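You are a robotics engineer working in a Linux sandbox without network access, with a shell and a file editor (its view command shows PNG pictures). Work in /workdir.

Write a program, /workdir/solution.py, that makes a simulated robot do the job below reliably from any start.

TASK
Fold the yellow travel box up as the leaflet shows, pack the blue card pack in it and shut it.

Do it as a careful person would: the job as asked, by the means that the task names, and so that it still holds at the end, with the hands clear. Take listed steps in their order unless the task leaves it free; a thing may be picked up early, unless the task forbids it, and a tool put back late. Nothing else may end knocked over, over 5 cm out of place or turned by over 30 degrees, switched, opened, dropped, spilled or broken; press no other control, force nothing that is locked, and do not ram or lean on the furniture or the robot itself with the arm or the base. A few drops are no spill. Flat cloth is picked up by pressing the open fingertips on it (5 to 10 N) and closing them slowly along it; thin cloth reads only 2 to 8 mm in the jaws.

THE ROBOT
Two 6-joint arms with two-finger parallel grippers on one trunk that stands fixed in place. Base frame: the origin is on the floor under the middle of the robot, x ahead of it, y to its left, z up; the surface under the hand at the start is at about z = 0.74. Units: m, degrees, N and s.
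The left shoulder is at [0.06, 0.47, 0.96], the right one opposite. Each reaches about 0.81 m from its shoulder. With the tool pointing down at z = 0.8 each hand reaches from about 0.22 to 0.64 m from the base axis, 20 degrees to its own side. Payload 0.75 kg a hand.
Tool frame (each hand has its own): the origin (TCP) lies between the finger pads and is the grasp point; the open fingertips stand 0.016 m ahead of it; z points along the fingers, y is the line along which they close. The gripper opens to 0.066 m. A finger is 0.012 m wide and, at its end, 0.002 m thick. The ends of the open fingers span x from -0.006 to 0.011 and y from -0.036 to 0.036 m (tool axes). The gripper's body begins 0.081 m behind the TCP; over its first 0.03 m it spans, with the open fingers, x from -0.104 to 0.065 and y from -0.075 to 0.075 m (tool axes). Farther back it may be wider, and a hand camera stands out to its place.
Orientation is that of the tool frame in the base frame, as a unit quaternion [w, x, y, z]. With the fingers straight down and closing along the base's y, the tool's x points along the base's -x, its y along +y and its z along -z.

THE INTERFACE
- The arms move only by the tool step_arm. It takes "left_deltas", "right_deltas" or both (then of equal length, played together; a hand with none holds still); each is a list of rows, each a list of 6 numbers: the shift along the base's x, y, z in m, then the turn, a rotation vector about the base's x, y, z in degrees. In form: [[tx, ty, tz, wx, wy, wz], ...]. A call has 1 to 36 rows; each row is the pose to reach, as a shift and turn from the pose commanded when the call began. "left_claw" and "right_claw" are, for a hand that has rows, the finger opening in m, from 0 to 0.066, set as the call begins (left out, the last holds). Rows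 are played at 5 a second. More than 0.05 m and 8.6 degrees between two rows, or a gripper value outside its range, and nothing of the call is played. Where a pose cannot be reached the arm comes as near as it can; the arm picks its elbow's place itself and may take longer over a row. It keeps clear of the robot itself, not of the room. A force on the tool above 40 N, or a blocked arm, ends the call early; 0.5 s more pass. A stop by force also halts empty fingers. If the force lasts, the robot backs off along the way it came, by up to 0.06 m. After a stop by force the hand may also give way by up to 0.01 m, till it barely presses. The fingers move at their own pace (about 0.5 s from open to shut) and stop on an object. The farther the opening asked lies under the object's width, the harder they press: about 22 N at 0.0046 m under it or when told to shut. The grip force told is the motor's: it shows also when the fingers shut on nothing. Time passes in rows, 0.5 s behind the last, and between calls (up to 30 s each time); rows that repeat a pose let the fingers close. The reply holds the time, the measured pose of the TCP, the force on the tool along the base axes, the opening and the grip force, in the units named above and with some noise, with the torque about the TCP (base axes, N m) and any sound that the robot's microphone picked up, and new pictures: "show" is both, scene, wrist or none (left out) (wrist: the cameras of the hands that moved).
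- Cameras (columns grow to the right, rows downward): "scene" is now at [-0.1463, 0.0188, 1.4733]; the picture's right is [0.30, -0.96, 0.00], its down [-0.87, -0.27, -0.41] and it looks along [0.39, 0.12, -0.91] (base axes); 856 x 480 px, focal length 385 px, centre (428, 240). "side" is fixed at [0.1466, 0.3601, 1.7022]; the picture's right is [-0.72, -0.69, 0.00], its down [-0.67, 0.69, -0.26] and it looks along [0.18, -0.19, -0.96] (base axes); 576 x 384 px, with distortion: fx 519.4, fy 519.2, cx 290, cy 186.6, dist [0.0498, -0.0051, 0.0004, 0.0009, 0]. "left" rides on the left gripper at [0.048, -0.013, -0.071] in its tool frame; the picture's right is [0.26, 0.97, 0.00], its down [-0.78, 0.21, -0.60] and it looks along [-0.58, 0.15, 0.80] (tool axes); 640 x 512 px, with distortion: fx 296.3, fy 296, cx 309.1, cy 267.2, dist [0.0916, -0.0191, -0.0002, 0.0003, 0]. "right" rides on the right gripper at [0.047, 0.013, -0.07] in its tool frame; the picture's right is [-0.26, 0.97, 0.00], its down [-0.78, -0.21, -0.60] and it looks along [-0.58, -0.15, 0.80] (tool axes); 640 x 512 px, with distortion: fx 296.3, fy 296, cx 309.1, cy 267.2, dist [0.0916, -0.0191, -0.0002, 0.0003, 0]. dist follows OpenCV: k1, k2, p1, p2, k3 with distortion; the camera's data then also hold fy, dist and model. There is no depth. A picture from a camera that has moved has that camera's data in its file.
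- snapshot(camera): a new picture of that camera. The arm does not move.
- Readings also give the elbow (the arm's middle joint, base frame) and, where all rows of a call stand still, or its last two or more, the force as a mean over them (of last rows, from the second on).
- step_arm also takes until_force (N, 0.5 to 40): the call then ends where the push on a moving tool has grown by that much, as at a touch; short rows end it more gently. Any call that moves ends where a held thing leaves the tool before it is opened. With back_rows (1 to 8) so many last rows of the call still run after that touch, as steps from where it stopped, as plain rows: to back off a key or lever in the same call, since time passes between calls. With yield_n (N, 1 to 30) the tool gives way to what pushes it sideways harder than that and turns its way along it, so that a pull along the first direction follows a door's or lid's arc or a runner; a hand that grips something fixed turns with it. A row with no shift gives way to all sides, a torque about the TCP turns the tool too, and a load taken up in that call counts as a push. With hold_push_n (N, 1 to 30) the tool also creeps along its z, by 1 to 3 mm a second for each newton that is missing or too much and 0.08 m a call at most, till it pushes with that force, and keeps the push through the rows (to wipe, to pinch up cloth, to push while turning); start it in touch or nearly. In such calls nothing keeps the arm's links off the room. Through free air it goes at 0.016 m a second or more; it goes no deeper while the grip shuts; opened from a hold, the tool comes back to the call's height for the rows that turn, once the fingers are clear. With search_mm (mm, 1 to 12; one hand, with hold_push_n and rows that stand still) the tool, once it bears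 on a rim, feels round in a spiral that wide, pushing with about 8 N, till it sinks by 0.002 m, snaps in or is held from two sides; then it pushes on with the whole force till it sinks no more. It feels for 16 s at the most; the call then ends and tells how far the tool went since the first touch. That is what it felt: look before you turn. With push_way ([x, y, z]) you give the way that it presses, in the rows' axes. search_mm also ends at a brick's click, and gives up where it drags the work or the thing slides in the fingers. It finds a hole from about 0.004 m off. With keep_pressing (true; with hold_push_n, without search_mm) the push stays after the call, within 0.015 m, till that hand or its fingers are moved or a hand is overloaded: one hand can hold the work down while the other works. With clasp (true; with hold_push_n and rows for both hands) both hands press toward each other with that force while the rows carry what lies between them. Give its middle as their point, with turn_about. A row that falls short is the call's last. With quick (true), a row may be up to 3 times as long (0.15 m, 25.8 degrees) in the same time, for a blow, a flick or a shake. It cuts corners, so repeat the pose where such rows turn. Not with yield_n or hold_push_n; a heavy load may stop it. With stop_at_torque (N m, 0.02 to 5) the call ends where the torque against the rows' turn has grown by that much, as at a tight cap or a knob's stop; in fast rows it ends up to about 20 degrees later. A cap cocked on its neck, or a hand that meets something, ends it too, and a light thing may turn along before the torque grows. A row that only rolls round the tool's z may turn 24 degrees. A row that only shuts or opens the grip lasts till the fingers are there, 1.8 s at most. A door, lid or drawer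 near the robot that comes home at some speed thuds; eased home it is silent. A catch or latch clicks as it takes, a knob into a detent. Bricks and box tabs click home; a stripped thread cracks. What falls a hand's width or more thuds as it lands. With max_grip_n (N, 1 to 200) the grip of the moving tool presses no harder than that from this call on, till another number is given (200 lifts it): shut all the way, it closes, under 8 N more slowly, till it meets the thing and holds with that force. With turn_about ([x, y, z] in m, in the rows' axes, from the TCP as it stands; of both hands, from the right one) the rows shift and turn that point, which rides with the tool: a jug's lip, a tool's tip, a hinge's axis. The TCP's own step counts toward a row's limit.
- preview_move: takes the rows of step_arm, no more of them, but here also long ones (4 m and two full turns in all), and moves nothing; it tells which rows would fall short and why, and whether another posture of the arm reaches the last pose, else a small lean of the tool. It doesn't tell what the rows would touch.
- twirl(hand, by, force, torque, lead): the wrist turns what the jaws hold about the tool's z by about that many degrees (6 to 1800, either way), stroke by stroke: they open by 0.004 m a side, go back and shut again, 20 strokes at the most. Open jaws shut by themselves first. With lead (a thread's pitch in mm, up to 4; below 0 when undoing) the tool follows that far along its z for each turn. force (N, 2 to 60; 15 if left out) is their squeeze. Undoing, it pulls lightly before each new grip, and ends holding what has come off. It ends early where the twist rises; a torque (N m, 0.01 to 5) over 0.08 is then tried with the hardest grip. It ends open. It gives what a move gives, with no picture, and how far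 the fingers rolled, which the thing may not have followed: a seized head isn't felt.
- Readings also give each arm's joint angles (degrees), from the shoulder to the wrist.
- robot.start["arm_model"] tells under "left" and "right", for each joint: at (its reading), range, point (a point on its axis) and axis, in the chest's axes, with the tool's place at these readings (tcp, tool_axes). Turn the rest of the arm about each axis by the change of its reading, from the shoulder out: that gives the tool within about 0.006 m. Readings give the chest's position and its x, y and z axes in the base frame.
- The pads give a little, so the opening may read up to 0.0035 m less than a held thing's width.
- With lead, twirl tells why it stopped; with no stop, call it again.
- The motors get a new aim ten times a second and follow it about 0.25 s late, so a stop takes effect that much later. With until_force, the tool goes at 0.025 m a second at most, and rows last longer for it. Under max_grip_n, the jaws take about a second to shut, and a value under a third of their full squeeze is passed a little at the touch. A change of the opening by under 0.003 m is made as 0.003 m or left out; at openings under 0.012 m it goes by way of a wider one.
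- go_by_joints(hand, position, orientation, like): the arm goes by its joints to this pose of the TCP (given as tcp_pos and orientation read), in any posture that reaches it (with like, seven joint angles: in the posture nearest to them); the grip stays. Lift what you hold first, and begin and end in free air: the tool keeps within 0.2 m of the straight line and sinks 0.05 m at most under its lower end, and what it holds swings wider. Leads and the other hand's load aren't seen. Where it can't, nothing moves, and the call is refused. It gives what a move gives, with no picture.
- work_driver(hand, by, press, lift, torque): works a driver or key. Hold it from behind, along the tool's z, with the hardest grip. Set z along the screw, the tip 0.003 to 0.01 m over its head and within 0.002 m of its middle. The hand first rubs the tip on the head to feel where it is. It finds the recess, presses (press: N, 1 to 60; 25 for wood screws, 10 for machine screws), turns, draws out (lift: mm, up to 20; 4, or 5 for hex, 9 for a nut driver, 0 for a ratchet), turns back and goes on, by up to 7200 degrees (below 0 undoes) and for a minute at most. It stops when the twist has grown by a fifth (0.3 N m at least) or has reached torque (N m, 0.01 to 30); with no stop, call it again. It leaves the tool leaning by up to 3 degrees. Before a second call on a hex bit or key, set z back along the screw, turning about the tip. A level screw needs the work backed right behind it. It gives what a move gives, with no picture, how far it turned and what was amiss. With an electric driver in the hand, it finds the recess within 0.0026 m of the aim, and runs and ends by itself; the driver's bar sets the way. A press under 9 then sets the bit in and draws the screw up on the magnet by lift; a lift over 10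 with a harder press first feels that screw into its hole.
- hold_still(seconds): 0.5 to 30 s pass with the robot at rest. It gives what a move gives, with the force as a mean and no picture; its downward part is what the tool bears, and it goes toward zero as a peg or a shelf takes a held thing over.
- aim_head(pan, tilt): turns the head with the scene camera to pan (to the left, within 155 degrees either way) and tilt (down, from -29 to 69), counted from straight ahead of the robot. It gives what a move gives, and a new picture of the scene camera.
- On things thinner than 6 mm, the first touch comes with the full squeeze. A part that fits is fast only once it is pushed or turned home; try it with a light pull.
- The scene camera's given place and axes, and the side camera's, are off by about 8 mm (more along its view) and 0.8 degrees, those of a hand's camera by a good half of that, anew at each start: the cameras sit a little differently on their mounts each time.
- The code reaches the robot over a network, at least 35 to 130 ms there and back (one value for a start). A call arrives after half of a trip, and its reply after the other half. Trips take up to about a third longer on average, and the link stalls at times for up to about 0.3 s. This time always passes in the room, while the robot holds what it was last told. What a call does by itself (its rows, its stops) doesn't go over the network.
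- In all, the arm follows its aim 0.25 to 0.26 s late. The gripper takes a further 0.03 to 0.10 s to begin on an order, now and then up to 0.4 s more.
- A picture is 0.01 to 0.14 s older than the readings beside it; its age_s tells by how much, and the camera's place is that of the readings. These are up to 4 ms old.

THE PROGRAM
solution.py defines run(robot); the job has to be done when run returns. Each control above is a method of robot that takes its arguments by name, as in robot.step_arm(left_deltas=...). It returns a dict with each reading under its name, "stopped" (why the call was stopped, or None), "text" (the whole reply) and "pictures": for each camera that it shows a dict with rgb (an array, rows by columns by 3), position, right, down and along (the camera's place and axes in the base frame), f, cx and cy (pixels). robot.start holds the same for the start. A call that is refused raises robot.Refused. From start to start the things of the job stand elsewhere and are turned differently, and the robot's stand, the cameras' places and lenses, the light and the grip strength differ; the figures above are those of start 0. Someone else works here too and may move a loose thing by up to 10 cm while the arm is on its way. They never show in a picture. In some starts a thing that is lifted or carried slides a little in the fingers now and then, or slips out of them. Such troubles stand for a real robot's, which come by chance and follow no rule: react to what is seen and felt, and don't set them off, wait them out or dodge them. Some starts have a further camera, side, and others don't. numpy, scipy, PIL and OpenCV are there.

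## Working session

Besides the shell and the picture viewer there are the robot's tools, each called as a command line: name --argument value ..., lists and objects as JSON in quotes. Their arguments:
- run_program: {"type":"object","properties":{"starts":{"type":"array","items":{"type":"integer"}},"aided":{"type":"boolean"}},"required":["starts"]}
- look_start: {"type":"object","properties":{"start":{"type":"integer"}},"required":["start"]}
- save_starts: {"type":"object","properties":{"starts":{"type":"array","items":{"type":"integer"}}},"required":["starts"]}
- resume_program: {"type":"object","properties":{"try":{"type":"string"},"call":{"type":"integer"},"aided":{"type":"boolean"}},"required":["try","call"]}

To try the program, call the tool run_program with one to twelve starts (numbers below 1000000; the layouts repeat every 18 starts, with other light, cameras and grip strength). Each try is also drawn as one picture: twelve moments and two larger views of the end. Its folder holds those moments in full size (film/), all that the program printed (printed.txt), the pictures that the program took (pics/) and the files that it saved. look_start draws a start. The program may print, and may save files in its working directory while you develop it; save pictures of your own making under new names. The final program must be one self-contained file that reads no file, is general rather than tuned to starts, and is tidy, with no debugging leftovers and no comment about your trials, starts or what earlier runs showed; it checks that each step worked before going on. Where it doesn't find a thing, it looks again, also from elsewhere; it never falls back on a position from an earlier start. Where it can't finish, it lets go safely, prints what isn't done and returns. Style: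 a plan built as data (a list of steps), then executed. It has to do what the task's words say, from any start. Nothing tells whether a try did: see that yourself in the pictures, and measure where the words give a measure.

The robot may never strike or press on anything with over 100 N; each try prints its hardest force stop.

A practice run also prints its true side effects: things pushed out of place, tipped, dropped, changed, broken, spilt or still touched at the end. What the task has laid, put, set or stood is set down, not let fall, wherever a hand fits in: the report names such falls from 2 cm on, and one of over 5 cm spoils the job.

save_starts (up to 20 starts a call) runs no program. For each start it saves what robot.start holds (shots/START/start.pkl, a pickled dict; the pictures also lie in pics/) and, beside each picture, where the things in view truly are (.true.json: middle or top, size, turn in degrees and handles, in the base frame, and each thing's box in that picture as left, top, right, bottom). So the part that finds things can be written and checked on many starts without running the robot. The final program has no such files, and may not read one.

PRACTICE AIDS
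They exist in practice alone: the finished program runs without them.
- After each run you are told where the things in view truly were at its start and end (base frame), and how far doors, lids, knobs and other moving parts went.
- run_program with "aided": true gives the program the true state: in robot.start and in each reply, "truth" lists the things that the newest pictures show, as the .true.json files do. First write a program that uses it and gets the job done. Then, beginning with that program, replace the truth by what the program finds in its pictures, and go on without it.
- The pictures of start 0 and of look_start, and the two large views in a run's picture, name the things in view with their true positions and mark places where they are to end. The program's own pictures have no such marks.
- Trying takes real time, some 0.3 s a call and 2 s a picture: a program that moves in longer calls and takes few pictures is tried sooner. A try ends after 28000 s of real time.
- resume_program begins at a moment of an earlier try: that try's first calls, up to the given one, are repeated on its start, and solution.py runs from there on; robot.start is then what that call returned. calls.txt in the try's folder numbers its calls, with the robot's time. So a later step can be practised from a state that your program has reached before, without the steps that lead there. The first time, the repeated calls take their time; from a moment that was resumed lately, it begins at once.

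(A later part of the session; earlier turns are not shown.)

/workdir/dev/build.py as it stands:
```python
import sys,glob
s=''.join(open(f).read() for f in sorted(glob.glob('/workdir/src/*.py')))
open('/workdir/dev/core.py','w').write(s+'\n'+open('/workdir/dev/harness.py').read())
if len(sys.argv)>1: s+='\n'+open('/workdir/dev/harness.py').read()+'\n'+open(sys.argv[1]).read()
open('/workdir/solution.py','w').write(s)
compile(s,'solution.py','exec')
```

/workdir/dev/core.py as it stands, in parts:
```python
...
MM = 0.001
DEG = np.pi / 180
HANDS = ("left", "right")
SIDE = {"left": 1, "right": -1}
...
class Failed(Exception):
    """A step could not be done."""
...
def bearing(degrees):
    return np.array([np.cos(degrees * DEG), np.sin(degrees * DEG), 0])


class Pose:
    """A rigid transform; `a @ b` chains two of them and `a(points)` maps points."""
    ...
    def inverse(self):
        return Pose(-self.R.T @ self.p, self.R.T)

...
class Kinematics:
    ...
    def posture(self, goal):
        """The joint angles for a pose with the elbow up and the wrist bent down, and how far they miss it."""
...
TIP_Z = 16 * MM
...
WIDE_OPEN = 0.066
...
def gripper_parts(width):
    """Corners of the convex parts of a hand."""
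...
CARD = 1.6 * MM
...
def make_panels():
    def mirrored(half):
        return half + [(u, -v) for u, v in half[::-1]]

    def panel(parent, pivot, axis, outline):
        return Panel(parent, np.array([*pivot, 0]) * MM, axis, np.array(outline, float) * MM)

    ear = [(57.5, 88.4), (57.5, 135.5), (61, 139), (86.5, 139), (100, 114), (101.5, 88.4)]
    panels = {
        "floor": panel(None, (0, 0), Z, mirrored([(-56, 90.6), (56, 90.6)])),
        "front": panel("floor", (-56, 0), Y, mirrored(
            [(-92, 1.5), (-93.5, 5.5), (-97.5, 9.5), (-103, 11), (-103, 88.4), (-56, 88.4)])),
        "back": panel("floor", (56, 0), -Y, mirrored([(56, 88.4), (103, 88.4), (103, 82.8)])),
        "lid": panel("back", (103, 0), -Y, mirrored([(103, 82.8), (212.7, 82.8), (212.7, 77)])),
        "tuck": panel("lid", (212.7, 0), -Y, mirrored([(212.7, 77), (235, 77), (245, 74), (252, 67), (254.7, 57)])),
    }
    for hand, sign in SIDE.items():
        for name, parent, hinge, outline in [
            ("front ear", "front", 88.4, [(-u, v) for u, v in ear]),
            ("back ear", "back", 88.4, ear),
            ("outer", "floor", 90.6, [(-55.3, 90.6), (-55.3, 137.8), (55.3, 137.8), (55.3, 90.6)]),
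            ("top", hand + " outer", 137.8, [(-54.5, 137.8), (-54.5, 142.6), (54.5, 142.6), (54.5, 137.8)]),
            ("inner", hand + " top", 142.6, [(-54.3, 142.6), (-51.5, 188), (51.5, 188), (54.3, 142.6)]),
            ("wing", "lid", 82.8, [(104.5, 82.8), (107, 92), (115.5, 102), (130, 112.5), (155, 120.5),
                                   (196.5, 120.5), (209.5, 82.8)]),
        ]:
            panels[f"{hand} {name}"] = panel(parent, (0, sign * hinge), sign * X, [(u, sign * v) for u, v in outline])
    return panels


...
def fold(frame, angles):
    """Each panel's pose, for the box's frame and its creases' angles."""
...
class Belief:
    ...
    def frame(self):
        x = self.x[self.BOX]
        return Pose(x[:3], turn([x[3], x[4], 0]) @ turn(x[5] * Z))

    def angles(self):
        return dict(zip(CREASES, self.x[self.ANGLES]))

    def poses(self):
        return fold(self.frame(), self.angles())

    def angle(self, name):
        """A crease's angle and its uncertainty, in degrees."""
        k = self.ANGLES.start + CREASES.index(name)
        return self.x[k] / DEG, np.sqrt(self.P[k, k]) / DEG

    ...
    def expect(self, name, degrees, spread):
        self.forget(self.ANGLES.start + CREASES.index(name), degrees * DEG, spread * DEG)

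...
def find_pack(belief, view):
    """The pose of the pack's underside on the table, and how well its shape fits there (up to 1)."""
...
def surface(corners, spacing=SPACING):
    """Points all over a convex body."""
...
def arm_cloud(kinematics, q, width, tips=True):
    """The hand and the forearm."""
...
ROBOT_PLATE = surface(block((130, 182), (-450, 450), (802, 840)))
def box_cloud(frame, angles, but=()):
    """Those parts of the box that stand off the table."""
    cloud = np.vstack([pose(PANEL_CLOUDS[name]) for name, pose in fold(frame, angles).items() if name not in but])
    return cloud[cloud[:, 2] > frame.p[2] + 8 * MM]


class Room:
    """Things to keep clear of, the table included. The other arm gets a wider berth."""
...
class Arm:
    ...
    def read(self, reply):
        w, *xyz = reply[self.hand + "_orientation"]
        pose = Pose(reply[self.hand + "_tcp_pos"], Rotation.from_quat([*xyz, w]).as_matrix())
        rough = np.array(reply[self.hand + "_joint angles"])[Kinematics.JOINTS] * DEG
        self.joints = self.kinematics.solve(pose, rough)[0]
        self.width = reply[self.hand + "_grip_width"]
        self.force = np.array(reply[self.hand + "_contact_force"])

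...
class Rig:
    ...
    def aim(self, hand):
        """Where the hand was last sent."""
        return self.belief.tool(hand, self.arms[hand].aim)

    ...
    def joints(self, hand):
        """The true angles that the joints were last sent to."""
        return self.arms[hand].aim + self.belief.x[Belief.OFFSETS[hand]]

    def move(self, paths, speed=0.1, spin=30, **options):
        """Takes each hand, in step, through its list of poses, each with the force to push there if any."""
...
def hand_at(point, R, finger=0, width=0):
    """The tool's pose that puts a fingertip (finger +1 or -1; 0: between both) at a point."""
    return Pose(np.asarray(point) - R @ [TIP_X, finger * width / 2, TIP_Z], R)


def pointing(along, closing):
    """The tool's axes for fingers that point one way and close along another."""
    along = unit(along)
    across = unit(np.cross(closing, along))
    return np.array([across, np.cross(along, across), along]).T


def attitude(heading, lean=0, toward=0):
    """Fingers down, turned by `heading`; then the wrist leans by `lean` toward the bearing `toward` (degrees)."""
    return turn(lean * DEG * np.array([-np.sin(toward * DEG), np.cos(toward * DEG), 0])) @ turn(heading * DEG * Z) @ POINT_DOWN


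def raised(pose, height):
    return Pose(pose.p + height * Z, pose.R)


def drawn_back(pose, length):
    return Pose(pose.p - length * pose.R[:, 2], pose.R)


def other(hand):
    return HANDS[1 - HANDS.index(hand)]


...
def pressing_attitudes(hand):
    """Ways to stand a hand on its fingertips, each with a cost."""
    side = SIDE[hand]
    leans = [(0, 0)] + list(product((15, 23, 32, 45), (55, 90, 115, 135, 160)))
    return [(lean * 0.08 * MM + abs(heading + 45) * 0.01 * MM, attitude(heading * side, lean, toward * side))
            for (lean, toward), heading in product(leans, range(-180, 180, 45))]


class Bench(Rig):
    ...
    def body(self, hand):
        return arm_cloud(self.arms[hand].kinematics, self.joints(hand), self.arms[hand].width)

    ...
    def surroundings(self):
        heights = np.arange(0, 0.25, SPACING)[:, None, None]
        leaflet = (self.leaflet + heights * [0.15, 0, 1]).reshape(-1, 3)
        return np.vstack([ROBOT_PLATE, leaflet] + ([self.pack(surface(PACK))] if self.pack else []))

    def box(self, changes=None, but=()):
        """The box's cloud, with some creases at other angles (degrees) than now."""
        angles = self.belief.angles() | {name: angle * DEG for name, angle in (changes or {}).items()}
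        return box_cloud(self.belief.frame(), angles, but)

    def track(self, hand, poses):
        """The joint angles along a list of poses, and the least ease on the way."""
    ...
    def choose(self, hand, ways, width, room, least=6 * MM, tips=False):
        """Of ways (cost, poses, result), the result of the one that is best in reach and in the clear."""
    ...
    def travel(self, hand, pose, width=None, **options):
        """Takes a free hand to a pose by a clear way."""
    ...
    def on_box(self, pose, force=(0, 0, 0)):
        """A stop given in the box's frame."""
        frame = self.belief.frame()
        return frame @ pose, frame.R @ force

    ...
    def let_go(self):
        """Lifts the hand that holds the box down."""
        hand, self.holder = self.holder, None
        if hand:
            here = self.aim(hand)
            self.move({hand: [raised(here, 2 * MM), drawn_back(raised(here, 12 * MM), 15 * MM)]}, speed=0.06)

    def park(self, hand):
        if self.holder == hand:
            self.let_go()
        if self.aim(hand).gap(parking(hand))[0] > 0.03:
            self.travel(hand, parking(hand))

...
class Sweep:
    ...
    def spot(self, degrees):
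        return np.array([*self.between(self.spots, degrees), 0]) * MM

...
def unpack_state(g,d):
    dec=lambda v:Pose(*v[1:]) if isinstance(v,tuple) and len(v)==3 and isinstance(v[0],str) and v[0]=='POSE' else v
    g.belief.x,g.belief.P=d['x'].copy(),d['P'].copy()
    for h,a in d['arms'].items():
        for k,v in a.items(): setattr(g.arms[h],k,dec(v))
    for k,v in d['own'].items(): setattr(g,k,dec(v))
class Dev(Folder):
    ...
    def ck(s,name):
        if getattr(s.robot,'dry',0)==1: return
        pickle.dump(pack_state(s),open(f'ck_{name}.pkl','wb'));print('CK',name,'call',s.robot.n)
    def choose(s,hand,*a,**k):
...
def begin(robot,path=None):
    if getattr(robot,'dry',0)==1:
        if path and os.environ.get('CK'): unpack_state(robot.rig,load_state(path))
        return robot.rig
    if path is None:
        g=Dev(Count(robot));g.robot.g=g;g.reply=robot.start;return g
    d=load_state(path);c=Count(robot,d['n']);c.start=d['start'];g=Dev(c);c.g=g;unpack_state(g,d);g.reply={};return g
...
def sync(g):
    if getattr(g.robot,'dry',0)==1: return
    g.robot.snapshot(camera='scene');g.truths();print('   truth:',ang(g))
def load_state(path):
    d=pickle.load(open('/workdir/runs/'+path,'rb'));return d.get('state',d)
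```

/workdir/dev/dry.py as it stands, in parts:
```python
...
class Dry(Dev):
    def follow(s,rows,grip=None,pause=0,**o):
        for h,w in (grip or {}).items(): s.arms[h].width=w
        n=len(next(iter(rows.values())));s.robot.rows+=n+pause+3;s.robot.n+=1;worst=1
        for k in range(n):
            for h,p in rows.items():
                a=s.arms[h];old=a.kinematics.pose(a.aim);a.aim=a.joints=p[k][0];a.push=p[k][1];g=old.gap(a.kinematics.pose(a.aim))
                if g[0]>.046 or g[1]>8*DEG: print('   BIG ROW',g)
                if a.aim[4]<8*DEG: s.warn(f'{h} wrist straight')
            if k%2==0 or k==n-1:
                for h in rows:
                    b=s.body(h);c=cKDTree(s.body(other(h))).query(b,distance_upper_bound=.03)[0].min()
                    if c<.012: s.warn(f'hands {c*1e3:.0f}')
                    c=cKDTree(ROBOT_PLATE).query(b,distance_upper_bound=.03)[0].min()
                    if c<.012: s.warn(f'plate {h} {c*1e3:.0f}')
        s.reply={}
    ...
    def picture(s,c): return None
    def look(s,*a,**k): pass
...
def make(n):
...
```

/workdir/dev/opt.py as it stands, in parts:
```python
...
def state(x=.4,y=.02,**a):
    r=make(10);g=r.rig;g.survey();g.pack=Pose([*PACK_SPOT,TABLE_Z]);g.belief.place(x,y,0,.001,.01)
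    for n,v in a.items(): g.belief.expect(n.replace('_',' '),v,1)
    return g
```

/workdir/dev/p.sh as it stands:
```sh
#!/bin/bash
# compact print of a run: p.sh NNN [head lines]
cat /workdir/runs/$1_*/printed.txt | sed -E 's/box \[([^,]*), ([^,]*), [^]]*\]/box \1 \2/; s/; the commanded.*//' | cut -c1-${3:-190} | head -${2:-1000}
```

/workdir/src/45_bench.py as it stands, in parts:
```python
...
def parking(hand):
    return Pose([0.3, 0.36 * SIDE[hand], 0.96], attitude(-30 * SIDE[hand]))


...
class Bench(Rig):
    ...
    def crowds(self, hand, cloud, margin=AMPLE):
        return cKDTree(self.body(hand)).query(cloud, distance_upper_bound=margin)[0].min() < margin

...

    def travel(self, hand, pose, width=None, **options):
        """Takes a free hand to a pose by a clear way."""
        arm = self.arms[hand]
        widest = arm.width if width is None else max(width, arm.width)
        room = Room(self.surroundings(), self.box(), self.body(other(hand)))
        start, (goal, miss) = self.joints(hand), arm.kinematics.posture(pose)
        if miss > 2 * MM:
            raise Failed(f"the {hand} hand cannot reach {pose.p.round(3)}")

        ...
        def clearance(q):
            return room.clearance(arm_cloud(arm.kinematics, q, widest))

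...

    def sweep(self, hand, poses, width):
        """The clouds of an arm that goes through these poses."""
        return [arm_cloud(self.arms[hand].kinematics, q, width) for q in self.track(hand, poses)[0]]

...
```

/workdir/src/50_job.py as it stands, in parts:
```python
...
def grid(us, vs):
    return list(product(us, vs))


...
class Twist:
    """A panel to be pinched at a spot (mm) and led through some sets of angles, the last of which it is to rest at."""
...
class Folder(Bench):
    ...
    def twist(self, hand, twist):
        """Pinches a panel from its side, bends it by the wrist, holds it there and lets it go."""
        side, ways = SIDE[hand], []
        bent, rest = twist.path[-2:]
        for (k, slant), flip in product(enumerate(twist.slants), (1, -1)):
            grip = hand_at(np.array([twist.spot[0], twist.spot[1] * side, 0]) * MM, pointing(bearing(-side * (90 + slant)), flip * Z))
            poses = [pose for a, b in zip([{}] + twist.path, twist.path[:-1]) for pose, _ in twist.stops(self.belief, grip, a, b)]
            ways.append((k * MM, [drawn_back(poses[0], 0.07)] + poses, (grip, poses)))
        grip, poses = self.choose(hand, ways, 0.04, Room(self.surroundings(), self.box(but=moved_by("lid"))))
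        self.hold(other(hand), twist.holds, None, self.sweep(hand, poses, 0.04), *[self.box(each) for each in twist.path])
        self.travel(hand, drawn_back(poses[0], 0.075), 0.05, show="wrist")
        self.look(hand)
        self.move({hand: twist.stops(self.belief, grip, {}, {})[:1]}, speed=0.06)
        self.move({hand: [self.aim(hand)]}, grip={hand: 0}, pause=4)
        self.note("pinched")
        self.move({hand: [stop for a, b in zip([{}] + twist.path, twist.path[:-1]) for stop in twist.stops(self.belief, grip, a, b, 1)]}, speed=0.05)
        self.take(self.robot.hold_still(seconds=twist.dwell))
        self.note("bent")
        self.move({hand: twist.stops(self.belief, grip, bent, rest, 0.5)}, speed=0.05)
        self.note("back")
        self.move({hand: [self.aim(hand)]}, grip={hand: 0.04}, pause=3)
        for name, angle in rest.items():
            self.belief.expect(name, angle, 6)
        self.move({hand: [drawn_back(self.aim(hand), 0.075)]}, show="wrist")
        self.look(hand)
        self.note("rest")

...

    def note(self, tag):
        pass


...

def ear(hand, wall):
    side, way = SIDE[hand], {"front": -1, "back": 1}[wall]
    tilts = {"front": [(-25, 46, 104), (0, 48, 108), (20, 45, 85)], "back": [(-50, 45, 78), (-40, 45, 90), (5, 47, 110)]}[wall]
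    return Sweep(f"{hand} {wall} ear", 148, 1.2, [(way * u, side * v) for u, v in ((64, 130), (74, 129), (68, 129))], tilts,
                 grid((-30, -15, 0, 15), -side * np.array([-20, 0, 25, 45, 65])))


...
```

```bash
cd /workdir && cat > dev/w1.py <<'EOF'
from opt import *
base=dict(front=90,back=90,lid=-22)
for h in HANDS:
    for n in ('front ear','back ear','outer','top','inner'): base[f'{h} {n}'.replace(' ','_')]=90
FULL=np.vstack([surface(p,4*MM) for p in gripper_parts(0.0016)])
def tab(g,hand,name,spot,slants,angles):
    side=SIDE[hand]
    for slant,flip in product(slants,(1,-1)):
        grip=hand_at(np.array([spot[0],spot[1]*side,0])*MM,pointing(bearing(-side*(90+slant)),flip*Z))
        cl=[];poses=[];es=[]
        for W in angles:
            A=g.belief.angles()|{name:W*DEG};P=fold(g.belief.frame(),A)[name]@grip;poses.append(P)
            cloud=box_cloud(g.belief.frame(),A,[name])
            cl.append(cKDTree(cloud).query(P(FULL))[0].min()*1e3);es.append(g.track(hand,poses)[1]/DEG)
        print(name,hand,slant,flip,np.round(cl),np.round(es))
g=state(.41,.035,**base);g.pack=None
for hand in HANDS: tab(g,hand,'tuck',(236,60),(0,15,30),(0,30,60,90,100))
g.belief.expect('tuck',48,1)
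for hand in HANDS: tab(g,hand,hand+' wing',(175,103),(30,37,45,52),(0,30,60,75,90,100))
EOF
python3 dev/w1.py
```

```text
tuck left 0 1 [11. 11.  5.  2.  0.] [21. 21. 21. 21. 21.]
tuck left 0 -1 [10.  7.  2.  1.  1.] [ 22.  22. -57. -57. -57.]
tuck left 15 1 [17. 17. 17. 13. 10.] [25. 25. 25. 25. 25.]
tuck left 15 -1 [18. 19. 18. 10.  7.] [ 25.  25. -57. -57. -57.]
tuck left 30 1 [19. 19. 20. 20. 19.] [25. 25. 25. 25. 25.]
tuck left 30 -1 [19. 19. 20. 20. 19.] [ 25.  25.   3. -57. -57.]
tuck right 0 1 [10.  7.  2.  1.  1.] [ 18.  18.   1. -57. -57.]
tuck right 0 -1 [11. 11.  5.  2.  0.] [17. 17. 17. 17. 17.]
tuck right 15 1 [18. 19. 18. 10.  7.] [ 20.  20.   2. -57. -57.]
tuck right 15 -1 [18. 17. 17. 13. 10.] [20. 20. 20. 20. 20.]
tuck right 30 1 [19. 19. 19. 20. 19.] [ 18.  18.   8. -57. -57.]
tuck right 30 -1 [19. 19. 19. 20. 19.] [19. 19. 19. 19. 19.]
left wing left 30 1 [18. 18. 18. 19. 19. 18.] [ 25.  25. -57. -57. -57. -57.]
left wing left 30 -1 [18. 18. 18. 19. 19. 18.] [25. 25. -2. -2. -2. -2.]
left wing left 37 1 [17. 18. 18. 18. 18. 14.] [ 26.  26. -57. -57. -57. -57.]
left wing left 37 -1 [17. 18. 18. 18. 18. 17.] [26. 26. 10. 10. 10. 10.]
left wing left 45 1 [17. 17. 17. 16.  9.  5.] [ 25.  25. -57. -57. -57. -57.]
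left wing left 45 -1 [17. 17. 17. 17. 13.  9.] [25. 25. 23. 23. 23. 23.]
left wing left 52 1 [16. 17. 15.  8.  2.  0.] [ 24.  24. -57. -57. -57. -57.]
left wing left 52 -1 [16. 17. 17. 11.  5.  1.] [24. 24. 24. 24. 24. 24.]
right wing right 30 1 [18. 18. 18. 18. 18. 18.] [21. 21.  4.  4.  4.  4.]
right wing right 30 -1 [18. 18. 18. 18. 18. 18.] [ 21.  21. -57. -57. -57. -57.]
right wing right 37 1 [17. 18. 18. 18. 18. 18.] [21. 21. 15. 15. 15. 15.]
right wing right 37 -1 [17. 18. 18. 18. 18. 15.] [ 21.  21. -57. -57. -57. -57.]
right wing right 45 1 [17. 17. 17. 17. 13.  9.] [19. 19. 19. 19. 19. 19.]
right wing right 45 -1 [17. 17. 17. 16.  9.  6.] [ 20.  20. -57. -57. -57. -57.]
right wing right 52 1 [16. 17. 17. 11.  5.  2.] [16. 16. 16. 16. 16. 16.]
right wing right 52 -1 [16. 17. 15.  8.  2.  0.] [ 17.  17. -57. -57. -57. -57.]
```

```bash
cd /workdir && cat > /tmp/e.py <<'EOF'
import sys;sys.path.insert(0,'dev');from sub import *
f='src/50_job.py'
sub(f,'''    def note(self, tag):
''','''    def seat_wall(self, hand):
        """Presses a rolled wall's top down."""
        spot = np.array([-5, 86.5 * SIDE[hand], 48]) * MM
        ways = [(cost, [self.belief.frame() @ hand_at(spot, R)], hand_at(spot, R)) for cost, R in pressing_attitudes(hand)
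                if abs(R[0, 1]) > 0.9 and abs(R[1, 2]) < 0.1]
        pose = self.choose(hand, ways, 0, Room(self.surroundings(), self.box(), arm=[self.body(other(hand))]))
        self.travel(hand, self.belief.frame() @ raised(pose, 0.04), 0, show="wrist")
        self.look(hand)
        self.move({hand: [self.on_box(raised(pose, 6 * MM))]})
        self.move({hand: [self.on_box(pose, -9 * Z)]}, speed=0.02, pause=2)
        self.move({hand: [self.on_box(raised(pose, 2 * MM)), self.on_box(raised(pose, 0.04))]}, show="wrist")
        self.look(hand)

    def load_pack(self):
        hand = self.active = "right"
        self.let_go()
        self.park(other(hand))
        self.travel(hand, hand_at(self.pack.p + 0.1 * Z, attitude(0, 12, 180)), WIDE_OPEN, show="wrist")
        self.pack = find_pack(self.belief, self.picture(hand))[1]
        goal, ways = Pose([0, 0, CARD / 2]), []
        for heading, lean in product((0, 180), (10, 18, 25)):
            grip = hand_at(6 * MM * Z, attitude(heading, lean, 180))
            ways.append((lean * 0.2 * MM, [self.pack @ grip, self.belief.frame() @ goal @ grip], grip))
        grip = self.choose(hand, ways, WIDE_OPEN, Room(self.box(), self.leaflet), 3 * MM)
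        self.travel(hand, raised(self.pack @ grip, 0.05), WIDE_OPEN, show="wrist")
        self.pack = find_pack(self.belief, self.picture(hand))[1]
        self.move({hand: [self.pack @ grip]}, speed=0.06)
        self.move({hand: [self.aim(hand)]}, grip={hand: 0}, pause=5)
        self.note("gripped")
        self.pack, self.carrying = None, True
        self.move({hand: [raised(self.aim(hand), 0.015)]}, speed=0.05)
        self.note("lifted")
        beside = Pose([0, -0.15, 0])
        self.move({hand: [self.on_box(raised(beside @ grip, 0.015)), self.on_box(raised(beside @ grip, 0.062)),
                          self.on_box(raised(goal @ grip, 0.062)), self.on_box(raised(goal @ grip, 0.012))]}, show="wrist")
        self.look(hand)
        self.note("over")
        self.carrying = False
        self.move({hand: [self.on_box(goal @ grip, -3 * Z)]}, speed=0.03)
        self.move({hand: [self.aim(hand)]}, grip={hand: WIDE_OPEN}, pause=3)
        self.note("set")
        self.move({hand: [drawn_back(self.aim(hand), 0.08)]}, show="wrist")
        self.look(hand)

    def lower_lid(self, angle=64):
        """Presses both wings in with the fingertips, and brings the lid down between them."""
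        def stop(hand, R, wing, lid, force=0, down=0):
            panel = fold(Pose(), self.belief.angles() | {"lid": lid * DEG, hand + " wing": wing * DEG})[hand + " wing"]
            return self.on_box(hand_at(panel([0.186, 0.105 * SIDE[hand], -2.5 * MM]), R), force * panel.R[:, 2] - down * Z)

        self.let_go()
        lid, turns, starts = self.belief.angle("lid")[0], {}, {}
        for hand in HANDS:
            starts[hand], ways = self.belief.angle(hand + " wing")[0] - 25, []
            for heading, toward in product((-90, 0, 90, 180), (90, 75, 105)):
                R = attitude(heading * SIDE[hand], 58, toward * SIDE[hand])
                poses = [stop(hand, R, *each)[0] for each in ((starts[hand], lid), (103, lid), (103, angle / 2), (103, angle))]
                ways.append((abs(toward - 90) * 0.2 * MM + 2 * MM * (heading % 180 == 0), poses, R))
            turns[hand] = self.choose(hand, ways, 0, Room(self.surroundings(), self.box()))
            self.travel(hand, drawn_back(stop(hand, turns[hand], starts[hand], lid)[0], 0.06), 0, show="wrist")
            self.look(hand)
        lid = self.belief.angle("lid")[0]
        self.move({hand: [stop(hand, R, starts[hand], lid)] for hand, R in turns.items()})
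        self.move({hand: [stop(hand, R, starts[hand] + share * (103 - starts[hand]), lid, 4.5 * share ** 2) for share in np.linspace(0, 1, 7)]
                   for hand, R in turns.items()}, speed=0.03)
        self.note("wings in")
        for part in np.array_split(np.linspace(lid, angle, 12), 3):
            self.move({hand: [stop(hand, R, 103, each, 4.5, 2) for each in part] for hand, R in turns.items()}, speed=0.05)
            self.note("lid %d" % part[-1])
        self.move({hand: [stop(hand, R, 85, angle), drawn_back(stop(hand, R, 85, angle)[0], 0.06)] for hand, R in turns.items()}, speed=0.05, show="wrist")
        self.belief.expect("lid", angle - 6, 8)
        for hand in HANDS:
            self.belief.expect(hand + " wing", 88, 2)
        for hand in HANDS:
            self.look(hand)
        self.note("lowered %.0f" % self.belief.angle("lid")[0])

    def note(self, tag):
''')
sub(f,'''def ear(hand, wall):''','''FLOOR_FRONT = grid((-35, -20), (60, 45, -45, -60))
TUCK = Twist("tuck", (236, 60), (28, 22), [{"tuck": 92}, {"tuck": 48}], (0, 0, 0), FLOOR_FRONT, 1)


def wing(hand):
    return Twist(hand + " wing", (175, 103), (42, 45, 38), [{hand + " wing": 85}, {hand + " wing": 45}], (0, 0, 0), FLOOR_FRONT, 5)


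def ear(hand, wall):''')
sub(f,'''        side, ways = SIDE[hand], []
        bent, rest''','''        side, ways = SIDE[hand], []
        self.active = hand
        bent, rest''')
EOF
python3 /tmp/e.py
cat > dev/f5.py <<'EOF'
def run(robot):
    g=begin(robot,'051_start10/views/347_left.pkl')
    g.move({'left':[raised(g.aim('left'),.002),raised(g.aim('left'),.05)]});sync(g)
    g.load_pack();sync(g);g.ck('packed')
    g.pack=g.belief.frame()
    g.twist('right',TUCK);sync(g);g.ck('tuck')
    g.twist('right',wing('right'));sync(g)
    g.twist('left',wing('left'));sync(g);g.ck('wings')
    g.lower_lid();sync(g);g.ck('lowered')
EOF
ls runs/051_start10/views | head -5; python3 dev/build.py dev/f5.py && CK=1 python3 dev/dry.py dev/f5.py 10
```

```text
343_left.pkl
345_left.pkl
347_left.pkl
349_left.pkl
351_left.pkl
== layout 10
   BIG ROW (np.float64(0.03357092435182388), np.float64(0.14989106824030002))
  chose right clear 10 cost 5.0 ease 2 tip [0. 0. 6.] lean 25 to 180 cube -0
   BIG ROW (np.float64(0.011790759754190637), np.float64(0.14501637515230772))
   WARN call 5 plate right 10
   WARN call 6 plate right 6
   WARN call 7 plate right 3
   WARN call 8 plate right 9
  chose right clear 25 cost 0.0 ease 19 along [-0.47  0.88  0.  ] x [ 0.88  0.47 -0.  ]
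  chose left clear 15 cost 3.4 ease 22 tip [-20.  45.   1.] lean 0 to -180 cube 90 
  chose right clear 25 cost 0.0 ease 19 along [-0.67  0.74  0.  ] x [-0.74 -0.67  0.  ]
  chose left clear 14 cost 4.3 ease 22 tip [-20.  45.   1.] lean 0 to -180 cube -90 
  chose left clear 25 cost 0.0 ease 22 along [-0.67 -0.74  0.  ] x [-0.74  0.67  0.  ]
  chose right clear 16 cost 4.3 ease 8 tip [-20. -45.   1.] lean 0 to -180 cube -0 
   BIG ROW (np.float64(0.03508131769542862), np.float64(0.14267256236329706))
   BIG ROW (np.float64(0.020060479959635658), np.float64(0.14279002185459433))
  chose left clear 13 cost 0.0 ease 27 
  chose right clear 13 cost 0.0 ease 28 
   calls 51 robot time 152 cpu 11
```

```bash
cd /workdir && cat > /tmp/e.py <<'EOF'
import sys;sys.path.insert(0,'dev');from sub import *
f='src/50_job.py'
sub(f,'''        goal, ways = Pose([0, 0, CARD / 2]), []
        for heading, lean in product((0, 180), (10, 18, 25)):
            grip = hand_at(6 * MM * Z, attitude(heading, lean, 180))
            ways.append((lean * 0.2 * MM, [self.pack @ grip, self.belief.frame() @ goal @ grip], grip))
        grip = self.choose(hand, ways, WIDE_OPEN, Room(self.box(), self.leaflet), 3 * MM)''','''        goal, ways = Pose([-4 * MM, 0, CARD / 2]), []
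        for heading, lean in product((0, 180), (8, 13, 18, 23)):
            grip = hand_at(np.array([-4, 0, 6]) * MM, attitude(heading, lean, 180))
            ways.append((lean * 0.2 * MM, [self.pack @ grip, self.belief.frame() @ goal @ grip], grip))
        grip = self.choose(hand, ways, WIDE_OPEN, Room(self.box(), self.leaflet, ROBOT_PLATE), 3 * MM)''')
sub(f,'attitude(0, 12, 180)), WIDE_OPEN','attitude(0, 8, 180)), WIDE_OPEN')
EOF
python3 /tmp/e.py;python3 dev/build.py dev/f5.py && CK=1 python3 dev/dry.py dev/f5.py 10 | grep -v BIG
```

```text
== layout 10
  chose right clear 10 cost 3.6 ease 0 tip [-4.  0.  6.] lean 18 to 180 cube -0
  chose right clear 25 cost 0.0 ease 19 along [-0.47  0.88  0.  ] x [ 0.88  0.47 -0.  ]
  chose left clear 15 cost 3.4 ease 22 tip [-20.  45.   1.] lean 0 to -180 cube 90 
  chose right clear 25 cost 0.0 ease 19 along [-0.67  0.74  0.  ] x [-0.74 -0.67  0.  ]
  chose left clear 14 cost 4.3 ease 22 tip [-20.  45.   1.] lean 0 to -180 cube -90 
  chose left clear 25 cost 0.0 ease 22 along [-0.67 -0.74  0.  ] x [-0.74  0.67  0.  ]
  chose right clear 16 cost 4.3 ease 8 tip [-20. -45.   1.] lean 0 to -180 cube -0 
  chose left clear 13 cost 0.0 ease 27 
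  chose right clear 13 cost 0.0 ease 28 
   calls 51 robot time 152 cpu 11
```

```bash
cd /workdir && sed -i 's/np.array(\[-4, 0, 6\]) \* MM, attitude(heading, lean, 180)/np.array([-12, 0, 6]) * MM, attitude(heading, lean, 180)/' src/50_job.py;python3 dev/build.py dev/f5.py && CK=1 python3 dev/dry.py dev/f5.py 10 | grep -v BIG | head -3
```

```text
== layout 10
  chose right clear 6 cost 3.6 ease 0 tip [-12.   0.   6.] lean 18 to 180 cube -180
  chose right clear 25 cost 0.0 ease 19 along [-0.47  0.88  0.  ] x [ 0.88  0.47 -0.  ]
```

resume_program --try "051_start10" --call 347 --aided true

```text
start 10: the program crashed; ended at 862 s after 20 calls; force stops 1, the hardest at 41 N; side effects: travel cards is still touched; picture: runs/052_start10/film.png
truly, at the start (base frame, m): yellow travel box middle [0.398, 0.168, 0.741], turned -76.0 degrees; blue card pack middle [0.419, -0.208, 0.752], turned -86.0 degrees; yellow travel box inside top [0.402, 0.169, 0.742], turned -76.0 degrees; yellow travel box left outer wall middle [0.37, 0.279, 0.741], turned to -0.0 degrees (shut 90.0, open 0.0); yellow travel box left front ear middle [0.295, 0.258, 0.741], turned to -0.0 degrees (shut 90.0, open 0.0); yellow travel box left wall top middle [0.364, 0.304, 0.741], turned to 0.0 degrees (shut 90.0, open 0.0); yellow travel box left inner wall middle [0.357, 0.329, 0.741], turned to 0.0 degrees (shut 90.0, open 0.0); yellow travel box front wall middle [0.322, 0.149, 0.741], turned to 0.0 degrees (shut 90.0, open 0.0); yellow travel box left back ear middle [0.446, 0.297, 0.741], turned to 0.0 degrees (shut 90.0, open 0.0); yellow travel box back wall middle [0.475, 0.188, 0.741], turned to -0.0 degrees (shut 90.0, open 0.0); yellow travel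 box right front ear middle [0.351, 0.04, 0.741], turned to -0.0 degrees (shut 90.0, open 0.0); yellow travel box left lid wing middle [0.529, 0.305, 0.741], turned to 0.0 degrees (shut 90.0, open 0.0); yellow travel box right inner wall middle [0.439, 0.008, 0.741], turned to 0.0 degrees (shut 90.0, open 0.0); yellow travel box right wall top middle [0.433, 0.033, 0.741], turned to 0.0 degrees (shut 90.0, open 0.0); yellow travel box right outer wall middle [0.427, 0.058, 0.741], turned to 0.0 degrees (shut 90.0, open 0.0); yellow travel box lid middle [0.551, 0.208, 0.741], turned to -0.0 degrees (shut 90.0, open 0.0)
truly, at the end (base frame, m): yellow travel box middle [0.423, 0.009, 0.741], turned -91.0 degrees; blue card pack middle [0.429, 0.027, 0.754], turned -99.0 degrees; yellow travel box inside top [0.427, 0.009, 0.742], turned -91.0 degrees; yellow travel box left front ear middle [0.393, 0.098, 0.763], turned to 89.5 degrees (shut 90.0, open 0.0); yellow travel box left inner wall middle [0.425, 0.095, 0.765], turned to 90.5 degrees (shut 90.0, open 0.0); yellow travel box left wall top middle [0.425, 0.098, 0.788], turned to 88.6 degrees (shut 90.0, open 0.0); yellow travel box front wall middle [0.367, 0.01, 0.764], turned to 89.3 degrees (shut 90.0, open 0.0); yellow travel box left outer wall middle [0.425, 0.1, 0.765], turned to 89.4 degrees (shut 90.0, open 0.0); yellow travel box back wall middle [0.479, 0.008, 0.765], turned to 90.2 degrees (shut 90.0, open 0.0); yellow travel box lid middle [0.499, 0.007, 0.839], turned to -21.7 degrees (shut 90.0, open 0.0); yellow travel box left lid wing middle [0.498, 0.106, 0.843], turned to 14.6 degrees (shut 90.0, open 0.0); yellow travel box right inner wall middle [0.421, -0.077, 0.765], turned to 88.7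 degrees (shut 90.0, open 0.0); yellow travel box right wall top middle [0.421, -0.08, 0.788], turned to 90.4 degrees (shut 90.0, open 0.0); yellow travel box right outer wall middle [0.421, -0.082, 0.765], turned to 89.4 degrees (shut 90.0, open 0.0); yellow travel box right lid wing middle [0.497, -0.093, 0.841], turned to 0.4 degrees (shut 90.0, open 0.0); yellow travel box tuck flap middle [0.526, 0.006, 0.909], turned to 0.1 degrees (shut 90.0, open 0.0)
truly, parts that move: yellow travel box left outer wall turns from 90 (shut) to 0 (open) degrees: -0 at the start, -0 to 89.5 on the way, 89.4 at the end; yellow travel box left front ear turns from 90 (shut) to 0 (open) degrees: -0 at the start, -0 to 89.5 on the way, 89.5 at the end; yellow travel box left wall top turns from 90 (shut) to 0 (open) degrees: 0 at the start, 0 to 88.6 on the way, 88.6 at the end; yellow travel box left inner wall turns from 90 (shut) to 0 (open) degrees: 0 at the start, 0 to 97.1 on the way, 90.5 at the end; yellow travel box front wall turns from 90 (shut) to 0 (open) degrees: 0 at the start, 0 to 89.3 on the way, 89.3 at the end; yellow travel box left back ear turns from 90 (shut) to 0 (open) degrees: 0 at the start, 0 to 0 on the way, 0 at the end; yellow travel box back wall turns from 90 (shut) to 0 (open) degrees: -0 at the start, -0 to 90.3 on the way, 90.2 at the end; yellow travel box right front ear turns from 90 (shut) to 0 (open) degrees: -0 at the start, -0 to 89.5 on the way, 89.5 at the end
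009, 0.741] 4 t0 back=90 front=89 lfe=90 li=90 lo=89 lt=89 lw=15 lid=-22 ro=89 rt=90 | bel 426 44 -7 seen 147 0.77
[1] lifted: tip [ -43.  -298.4   19.6] f [ 1.  2. -3.] w 53 box [0.401, -0.009, 0.741] 4 t0 back=90 front=89 lfe=90 li=90 lo=89 lt=89 lw=15 lid=-22 ro=89 rt=90 | bel 426 44 -7 seen 147 0.77
[2] over: tip [-23.1  -2.   15.7] f [-1. -2.  0.] w 53 box [0.414, 0.017, 0.741] 0 t0 back=90 front=89 lfe=90 li=90 lo=89 lt=89 lw=15 lid=-22 ri=89 rt=90 | bel 426 44 -7 seen 12 0.15
[3] set: tip [-20.9   1.2  11.3] f [-0. -2. -1.] w 66 box [0.414, 0.017, 0.741] 0 t0 back=90 front=89 lfe=90 li=90 lo=89 lt=89 lw=15 lid=-22 ri=89 rt=90 | bel 426 44 -7 seen 12 0.15
   truth: box [0.414, 0.017, 0.741] 0 t0 back=90 front=89 lfe=90 li=90 lo=89 lt=89 lw=15 lid=-22 rfe=90 ri=89 ro=89 rt=90
CK packed call 364
  chose right clear 25 cost 0.0 ease 18 along [-0.47  0.88  0.  ] x [ 0.88  0.47 -0.  ]
  chose left clear 15 cost 3.4 ease 21 tip [-20.  45.   1.] lean 0 to -180 cube 90 
  KEY 367 stops so far 1, the hardest at 41 N
  KEY 367 stopped in row 11 (left hand) the force on the tool passed its limit at 41 N (the readings are from after the stop); the commanded pose is now the measured one
Traceback (most recent call last):
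  File "solution.py", line 1723, in run
    g.twist('right',TUCK);sync(g);g.ck('tuck')
    ~~~~~~~^^^^^^^^^^^^^^
  File "solution.py", line 1359, in twist
    self.hold(other(hand), twist.holds, None, self.sweep(hand, poses, 0.04), *[self.box(each) for each in twist.path])
    ~~~~~~~~~^^^^^^^^^^^^^^^^^^^^^^^^^^^^^^^^^^^^^^^^^^^^^^^^^^^^^^^^^^^^^^^^^^^^^^^^^^^^^^^^^^^^^^^^^^^^^^^^^^^^^^^^^
  File "solution.py", line 1067, in hold
    self.move({hand: [self.on_box(drawn_back(spot, 5 * MM)), self.on_box(spot, -force * Z)]}, speed=0.04)
    ~~~~~~~~~^^^^^^^^^^^^^^^^^^^^^^^^^^^^^^^^^^^^^^^^^^^^^^^^^^^^^^^^^^^^^^^^^^^^^^^^^^^^^^^^^^^^^^^^^^^^
  File "solution.py", line 824, in move
    self.follow(rows, **options)
    ~~~~~~~~~~~^^^^^^^^^^^^^^^^^
  File "solution.py", line 861, in follow
    raise Failed(f"a move was cut short: {trouble}")
<run_path>.Failed: a move was cut short: stopped in row 11 (left hand): the force on the tool passed its limit at 41 N (the readings are from after the stop); the commanded pose is now the measured one
```

```bash
cd /workdir && dev/p.sh 052 5 200; tail -22 runs/052_start10/calls.txt | cut -c1-200; ls runs/052_start10/film runs/052_start10/views
```

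```text
   truth: box 0.427 0.037 -8 t0 back=90 front=89 lfe=90 li=90 lo=89 lt=89 lw=15 lid=-22 ri=89 ro=89 rt=90
  chose right clear 5 cost 3.6 ease 0 tip [-12.   0.   6.] lean 18 to 180 cube -180
[0] gripped: tip [ -42.2 -296.6    4.3] f [ 1. -0.  3.] w 53 box 0.401 -0.009 4 t0 back=90 front=89 lfe=90 li=90 lo=89 lt=89 lw=15 lid=-22 ro=89 rt=90 | bel 426 44 -7 seen 147 0.77
[1] lifted: tip [ -43.  -298.4   19.6] f [ 1.  2. -3.] w 53 box 0.401 -0.009 4 t0 back=90 front=89 lfe=90 li=90 lo=89 lt=89 lw=15 lid=-22 ro=89 rt=90 | bel 426 44 -7 seen 147 0.77
[2] over: tip [-23.1  -2.   15.7] f [-1. -2.  0.] w 53 box 0.414 0.017 0 t0 back=90 front=89 lfe=90 li=90 lo=89 lt=89 lw=15 lid=-22 ri=89 rt=90 | bel 426 44 -7 seen 12 0.15
346 823.0 s step_arm
347 823.1 s snapshot
348 824.6 s step_arm
349 824.7 s snapshot
350 828.6 s step_arm
351 832.3 s step_arm
352 834.2 s step_arm
353 836.3 s step_arm
354 838.3 s step_arm
355 838.3 s snapshot
356 839.4 s step_arm
357 839.5 s snapshot
358 844.1 s step_arm
359 844.6 s snapshot
360 845.9 s step_arm
361 847.4 s step_arm
362 847.5 s snapshot
363 849.1 s step_arm
364 849.8 s snapshot
365 856.1 s step_arm
366 858.9 s step_arm
367 862.3 s step_arm
runs/052_start10/film:
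00_817s.png
01_817s.png
02_825s.png
03_825s.png
04_825s.png
05_825s.png
06_850s.png
07_850s.png
08_850s.png
09_850s.png
10_862s.png
11_862s.png

runs/052_start10/views:
351_right.pkl
352_right.pkl
355_right.pkl
357_right.pkl
358_right.pkl
359_right.pkl
362_right.pkl
363_right.pkl
366_left.pkl
```

View /workdir/runs/052_start10/film.png

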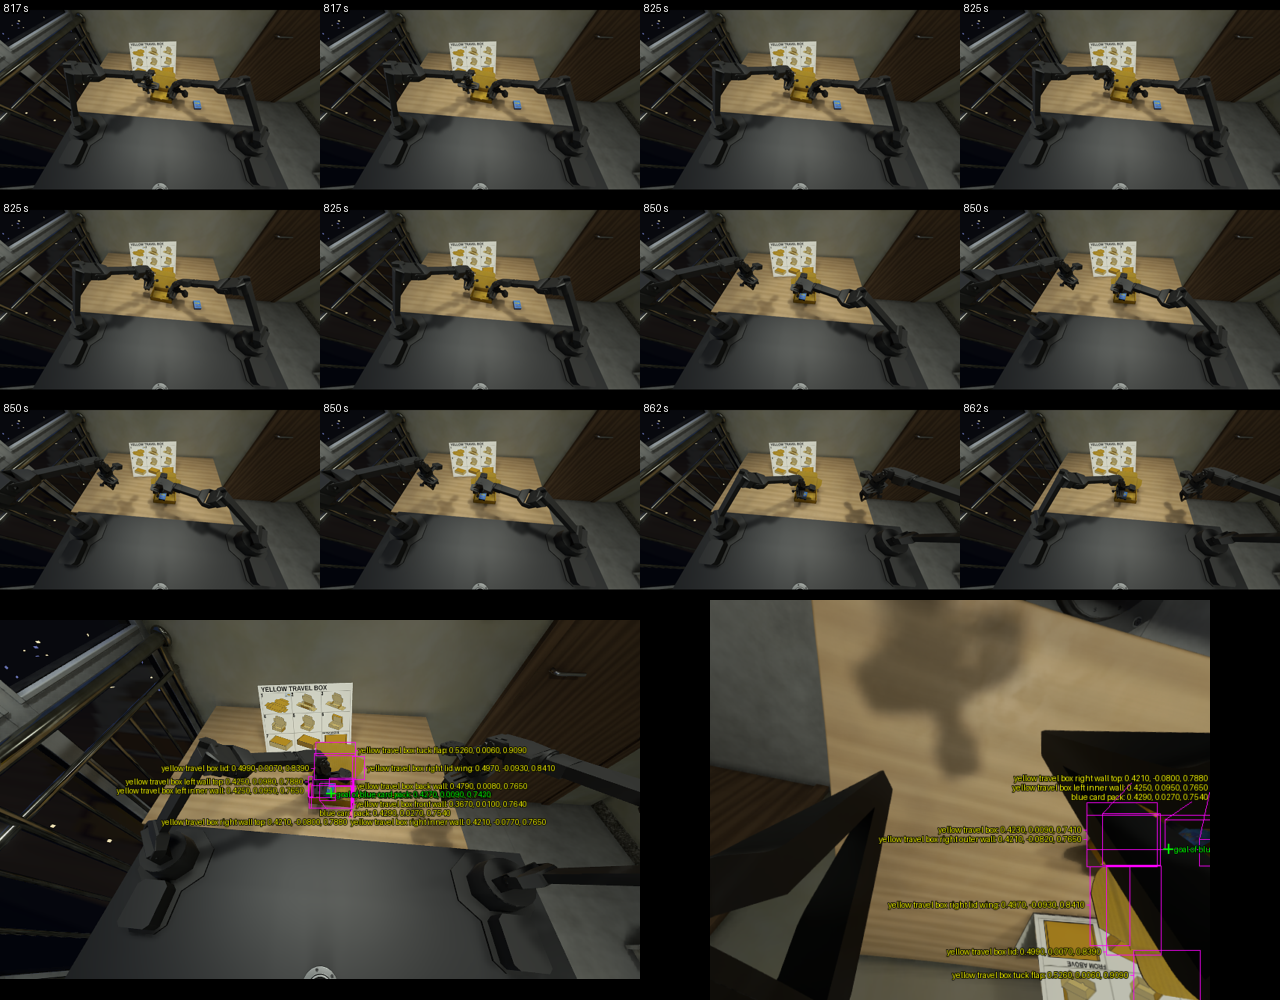

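```bash
cd /workdir && cat > /tmp/t.py <<'EOF'
import sys;sys.path.insert(0,'/workdir/dev')
from dry import *
r=make(10);g=r.rig;unpack_state(g,load_state('051_start10/views/347_left.pkl'))
g.move({'left':[raised(g.aim('left'),.002),raised(g.aim('left'),.05)]});g.park('left')
sw=g.swing
def swing(h,route,**o):
    k=g.arms[h].kinematics;T=cKDTree(g.box())
    for q in route[:8]: print((g.belief.frame().inverse()(k.pose(q)([0,0,TIP_Z]))*1e3).round(), round(T.query(arm_cloud(k,q,.066))[0].min()*1e3,1))
g.swing=swing
g.travel('right', hand_at(g.pack.p + 0.1 * Z, attitude(0, 8, 180)), WIDE_OPEN)
EOF
python3 /tmp/t.py
```

```text
   BIG ROW (np.float64(0.03357092435182388), np.float64(0.14989106824030002))
[-21. -39.  25.] 1.7
[-19. -50.  30.] 0.9
[-16. -61.  34.] 1.6
[-14. -71.  38.] 0.7
[-13. -82.  42.] 2.7
[-11. -93.  46.] 5.0
[ -10. -105.   50.] 8.1
[  -9. -116.   54.] 14.7
```

```bash
cd /workdir && cat > /tmp/e.py <<'EOF'
import sys;sys.path.insert(0,'dev');from sub import *
f='src/45_bench.py'
s=open(f).read()
a=s.index('    def travel(');b=s.index('    def sweep(')
s=s[:a]+'''    def grip(self, hand, width, pause=3, **options):
        """Opens or shuts the fingers where the hand is."""
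        self.move({hand: [(self.aim(hand), self.arms[hand].push)]}, grip={hand: width}, pause=pause, **options)

    def travel(self, hand, pose, width=None, **options):
        """Takes a free hand to a pose by a clear way, its fingers opened no wider than they must be."""
        arm = self.arms[hand]
        width = arm.width if width is None else width
        narrow = min(width, arm.width)
        room = Room(self.surroundings(), self.box(), self.body(other(hand)))
        start, (goal, miss) = self.joints(hand), arm.kinematics.posture(pose)
        if miss > 2 * MM:
            raise Failed(f"the {hand} hand cannot reach {pose.p.round(3)}")
        if self.crowds(other(hand), arm_cloud(arm.kinematics, goal, width), 5 * MM):
            raise Failed(f"the {other(hand)} hand is in the way")
        ends = [(arm.kinematics.pose(q).p, room.clearance(arm_cloud(arm.kinematics, q, narrow)) - 2 * MM) for q in (start, goal)]

        def spare(q):
            """The room at some joint angles beyond what is wanted there: less of it near the way's ends."""
            place = arm.kinematics.pose(q).p
            wanted = min(18 * MM, *(clear + 0.15 * np.linalg.norm(place - end) for end, clear in ends))
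            return room.clearance(arm_cloud(arm.kinematics, q, narrow)) / max(wanted, 1 * MM)

        def exits(q):
            here = arm.kinematics.pose(q)
            ways = [[], [drawn_back(here, 0.05)], [raised(here, 0.06)], [raised(here, 0.13)]]
            ways += [[first, Pose(first.p + [-0.02, 0.1 * SIDE[hand], 0.03], first.R)] for first in ways[1] + ways[2]]
            ways += [way + [parking(hand)] for way in ways[:4]]
            tracks = [[q] + [arm.kinematics.posture(stop)[0] for stop in way] for way in ways]
            return [track for track in tracks if np.abs(np.diff(track[:2], axis=0)).sum() < 3 or len(track) == 2]

        def length(stops):
            return (np.abs(np.diff(stops, axis=0)) * [3, 3, 3, 1, 1, 1]).max(1).sum() + 0.05 * len(stops)

        @lru_cache
        def leg(a, b):
            steps = np.linspace(a, b, 2 + int(length([a, b]) / (5 * DEG)))
            return steps, min(map(spare, steps))

        best = (-np.inf, None)
        for stops in sorted((a + b[::-1] for a, b in product(exits(start), exits(goal))), key=length):
            legs = [leg(tuple(a), tuple(b)) for a, b in zip(stops, stops[1:])]
            clear = min(clear for _, clear in legs)
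            if clear > best[0]:
                best = (clear, np.vstack([steps for steps, _ in legs]))
            if clear >= 1:
                break
        if best[0] < 0.5:
            raise Failed(f"the {hand} hand has no clear way")
        if width < arm.width - 3 * MM:
            self.grip(hand, width, 1)
        opening = width > narrow + 3 * MM
        self.swing(hand, best[1], **({} if opening else options))
        if opening:
            self.grip(hand, width, 2, **options)

'''+s[b:]
open(f,'w').write(s)
sub('src/50_job.py','''        for heading, lean in product((0, 180), (8, 13, 18, 23)):''','''        for heading, lean in product((0, 180), (8, 13, 18, 21)):''')
sub('dev/dry.py','if g[0]>.046 or g[1]>8*DEG','if g[0]>.046 or g[1]>10*DEG')
EOF
python3 /tmp/e.py;python3 dev/build.py dev/f5.py && python3 /tmp/t.py | head -8;  CK=1 python3 dev/dry.py dev/f5.py 10 | grep -v BIG
```

```text
[-21. -39.  25.] 1.7
[-21. -42.  33.] 1.4
[-21. -46.  41.] 2.4
[-21. -49.  49.] 2.7
[-21. -52.  56.] 9.2
[-21. -55.  64.] 16.5
[-21. -59.  71.] 23.9
[-21. -59.  71.] 23.9
== layout 10
  chose right clear 6 cost 3.6 ease 0 tip [-12.   0.   6.] lean 18 to 180 cube -180
  chose right clear 25 cost 0.0 ease 19 along [-0.47  0.88  0.  ] x [ 0.88  0.47 -0.  ]
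  chose left clear 15 cost 3.4 ease 22 tip [-20.  45.   1.] lean 0 to -180 cube 90 
  chose right clear 25 cost 0.0 ease 19 along [-0.67  0.74  0.  ] x [-0.74 -0.67  0.  ]
  chose left clear 14 cost 4.3 ease 22 tip [-20.  45.   1.] lean 0 to -180 cube -90 
  chose left clear 25 cost 0.0 ease 22 along [-0.67 -0.74  0.  ] x [-0.74  0.67  0.  ]
  chose right clear 16 cost 4.3 ease 8 tip [-20. -45.   1.] lean 0 to -180 cube -0 
  chose left clear 13 cost 0.0 ease 27 
  chose right clear 13 cost 0.0 ease 28 
   calls 57 robot time 156 cpu 16
```

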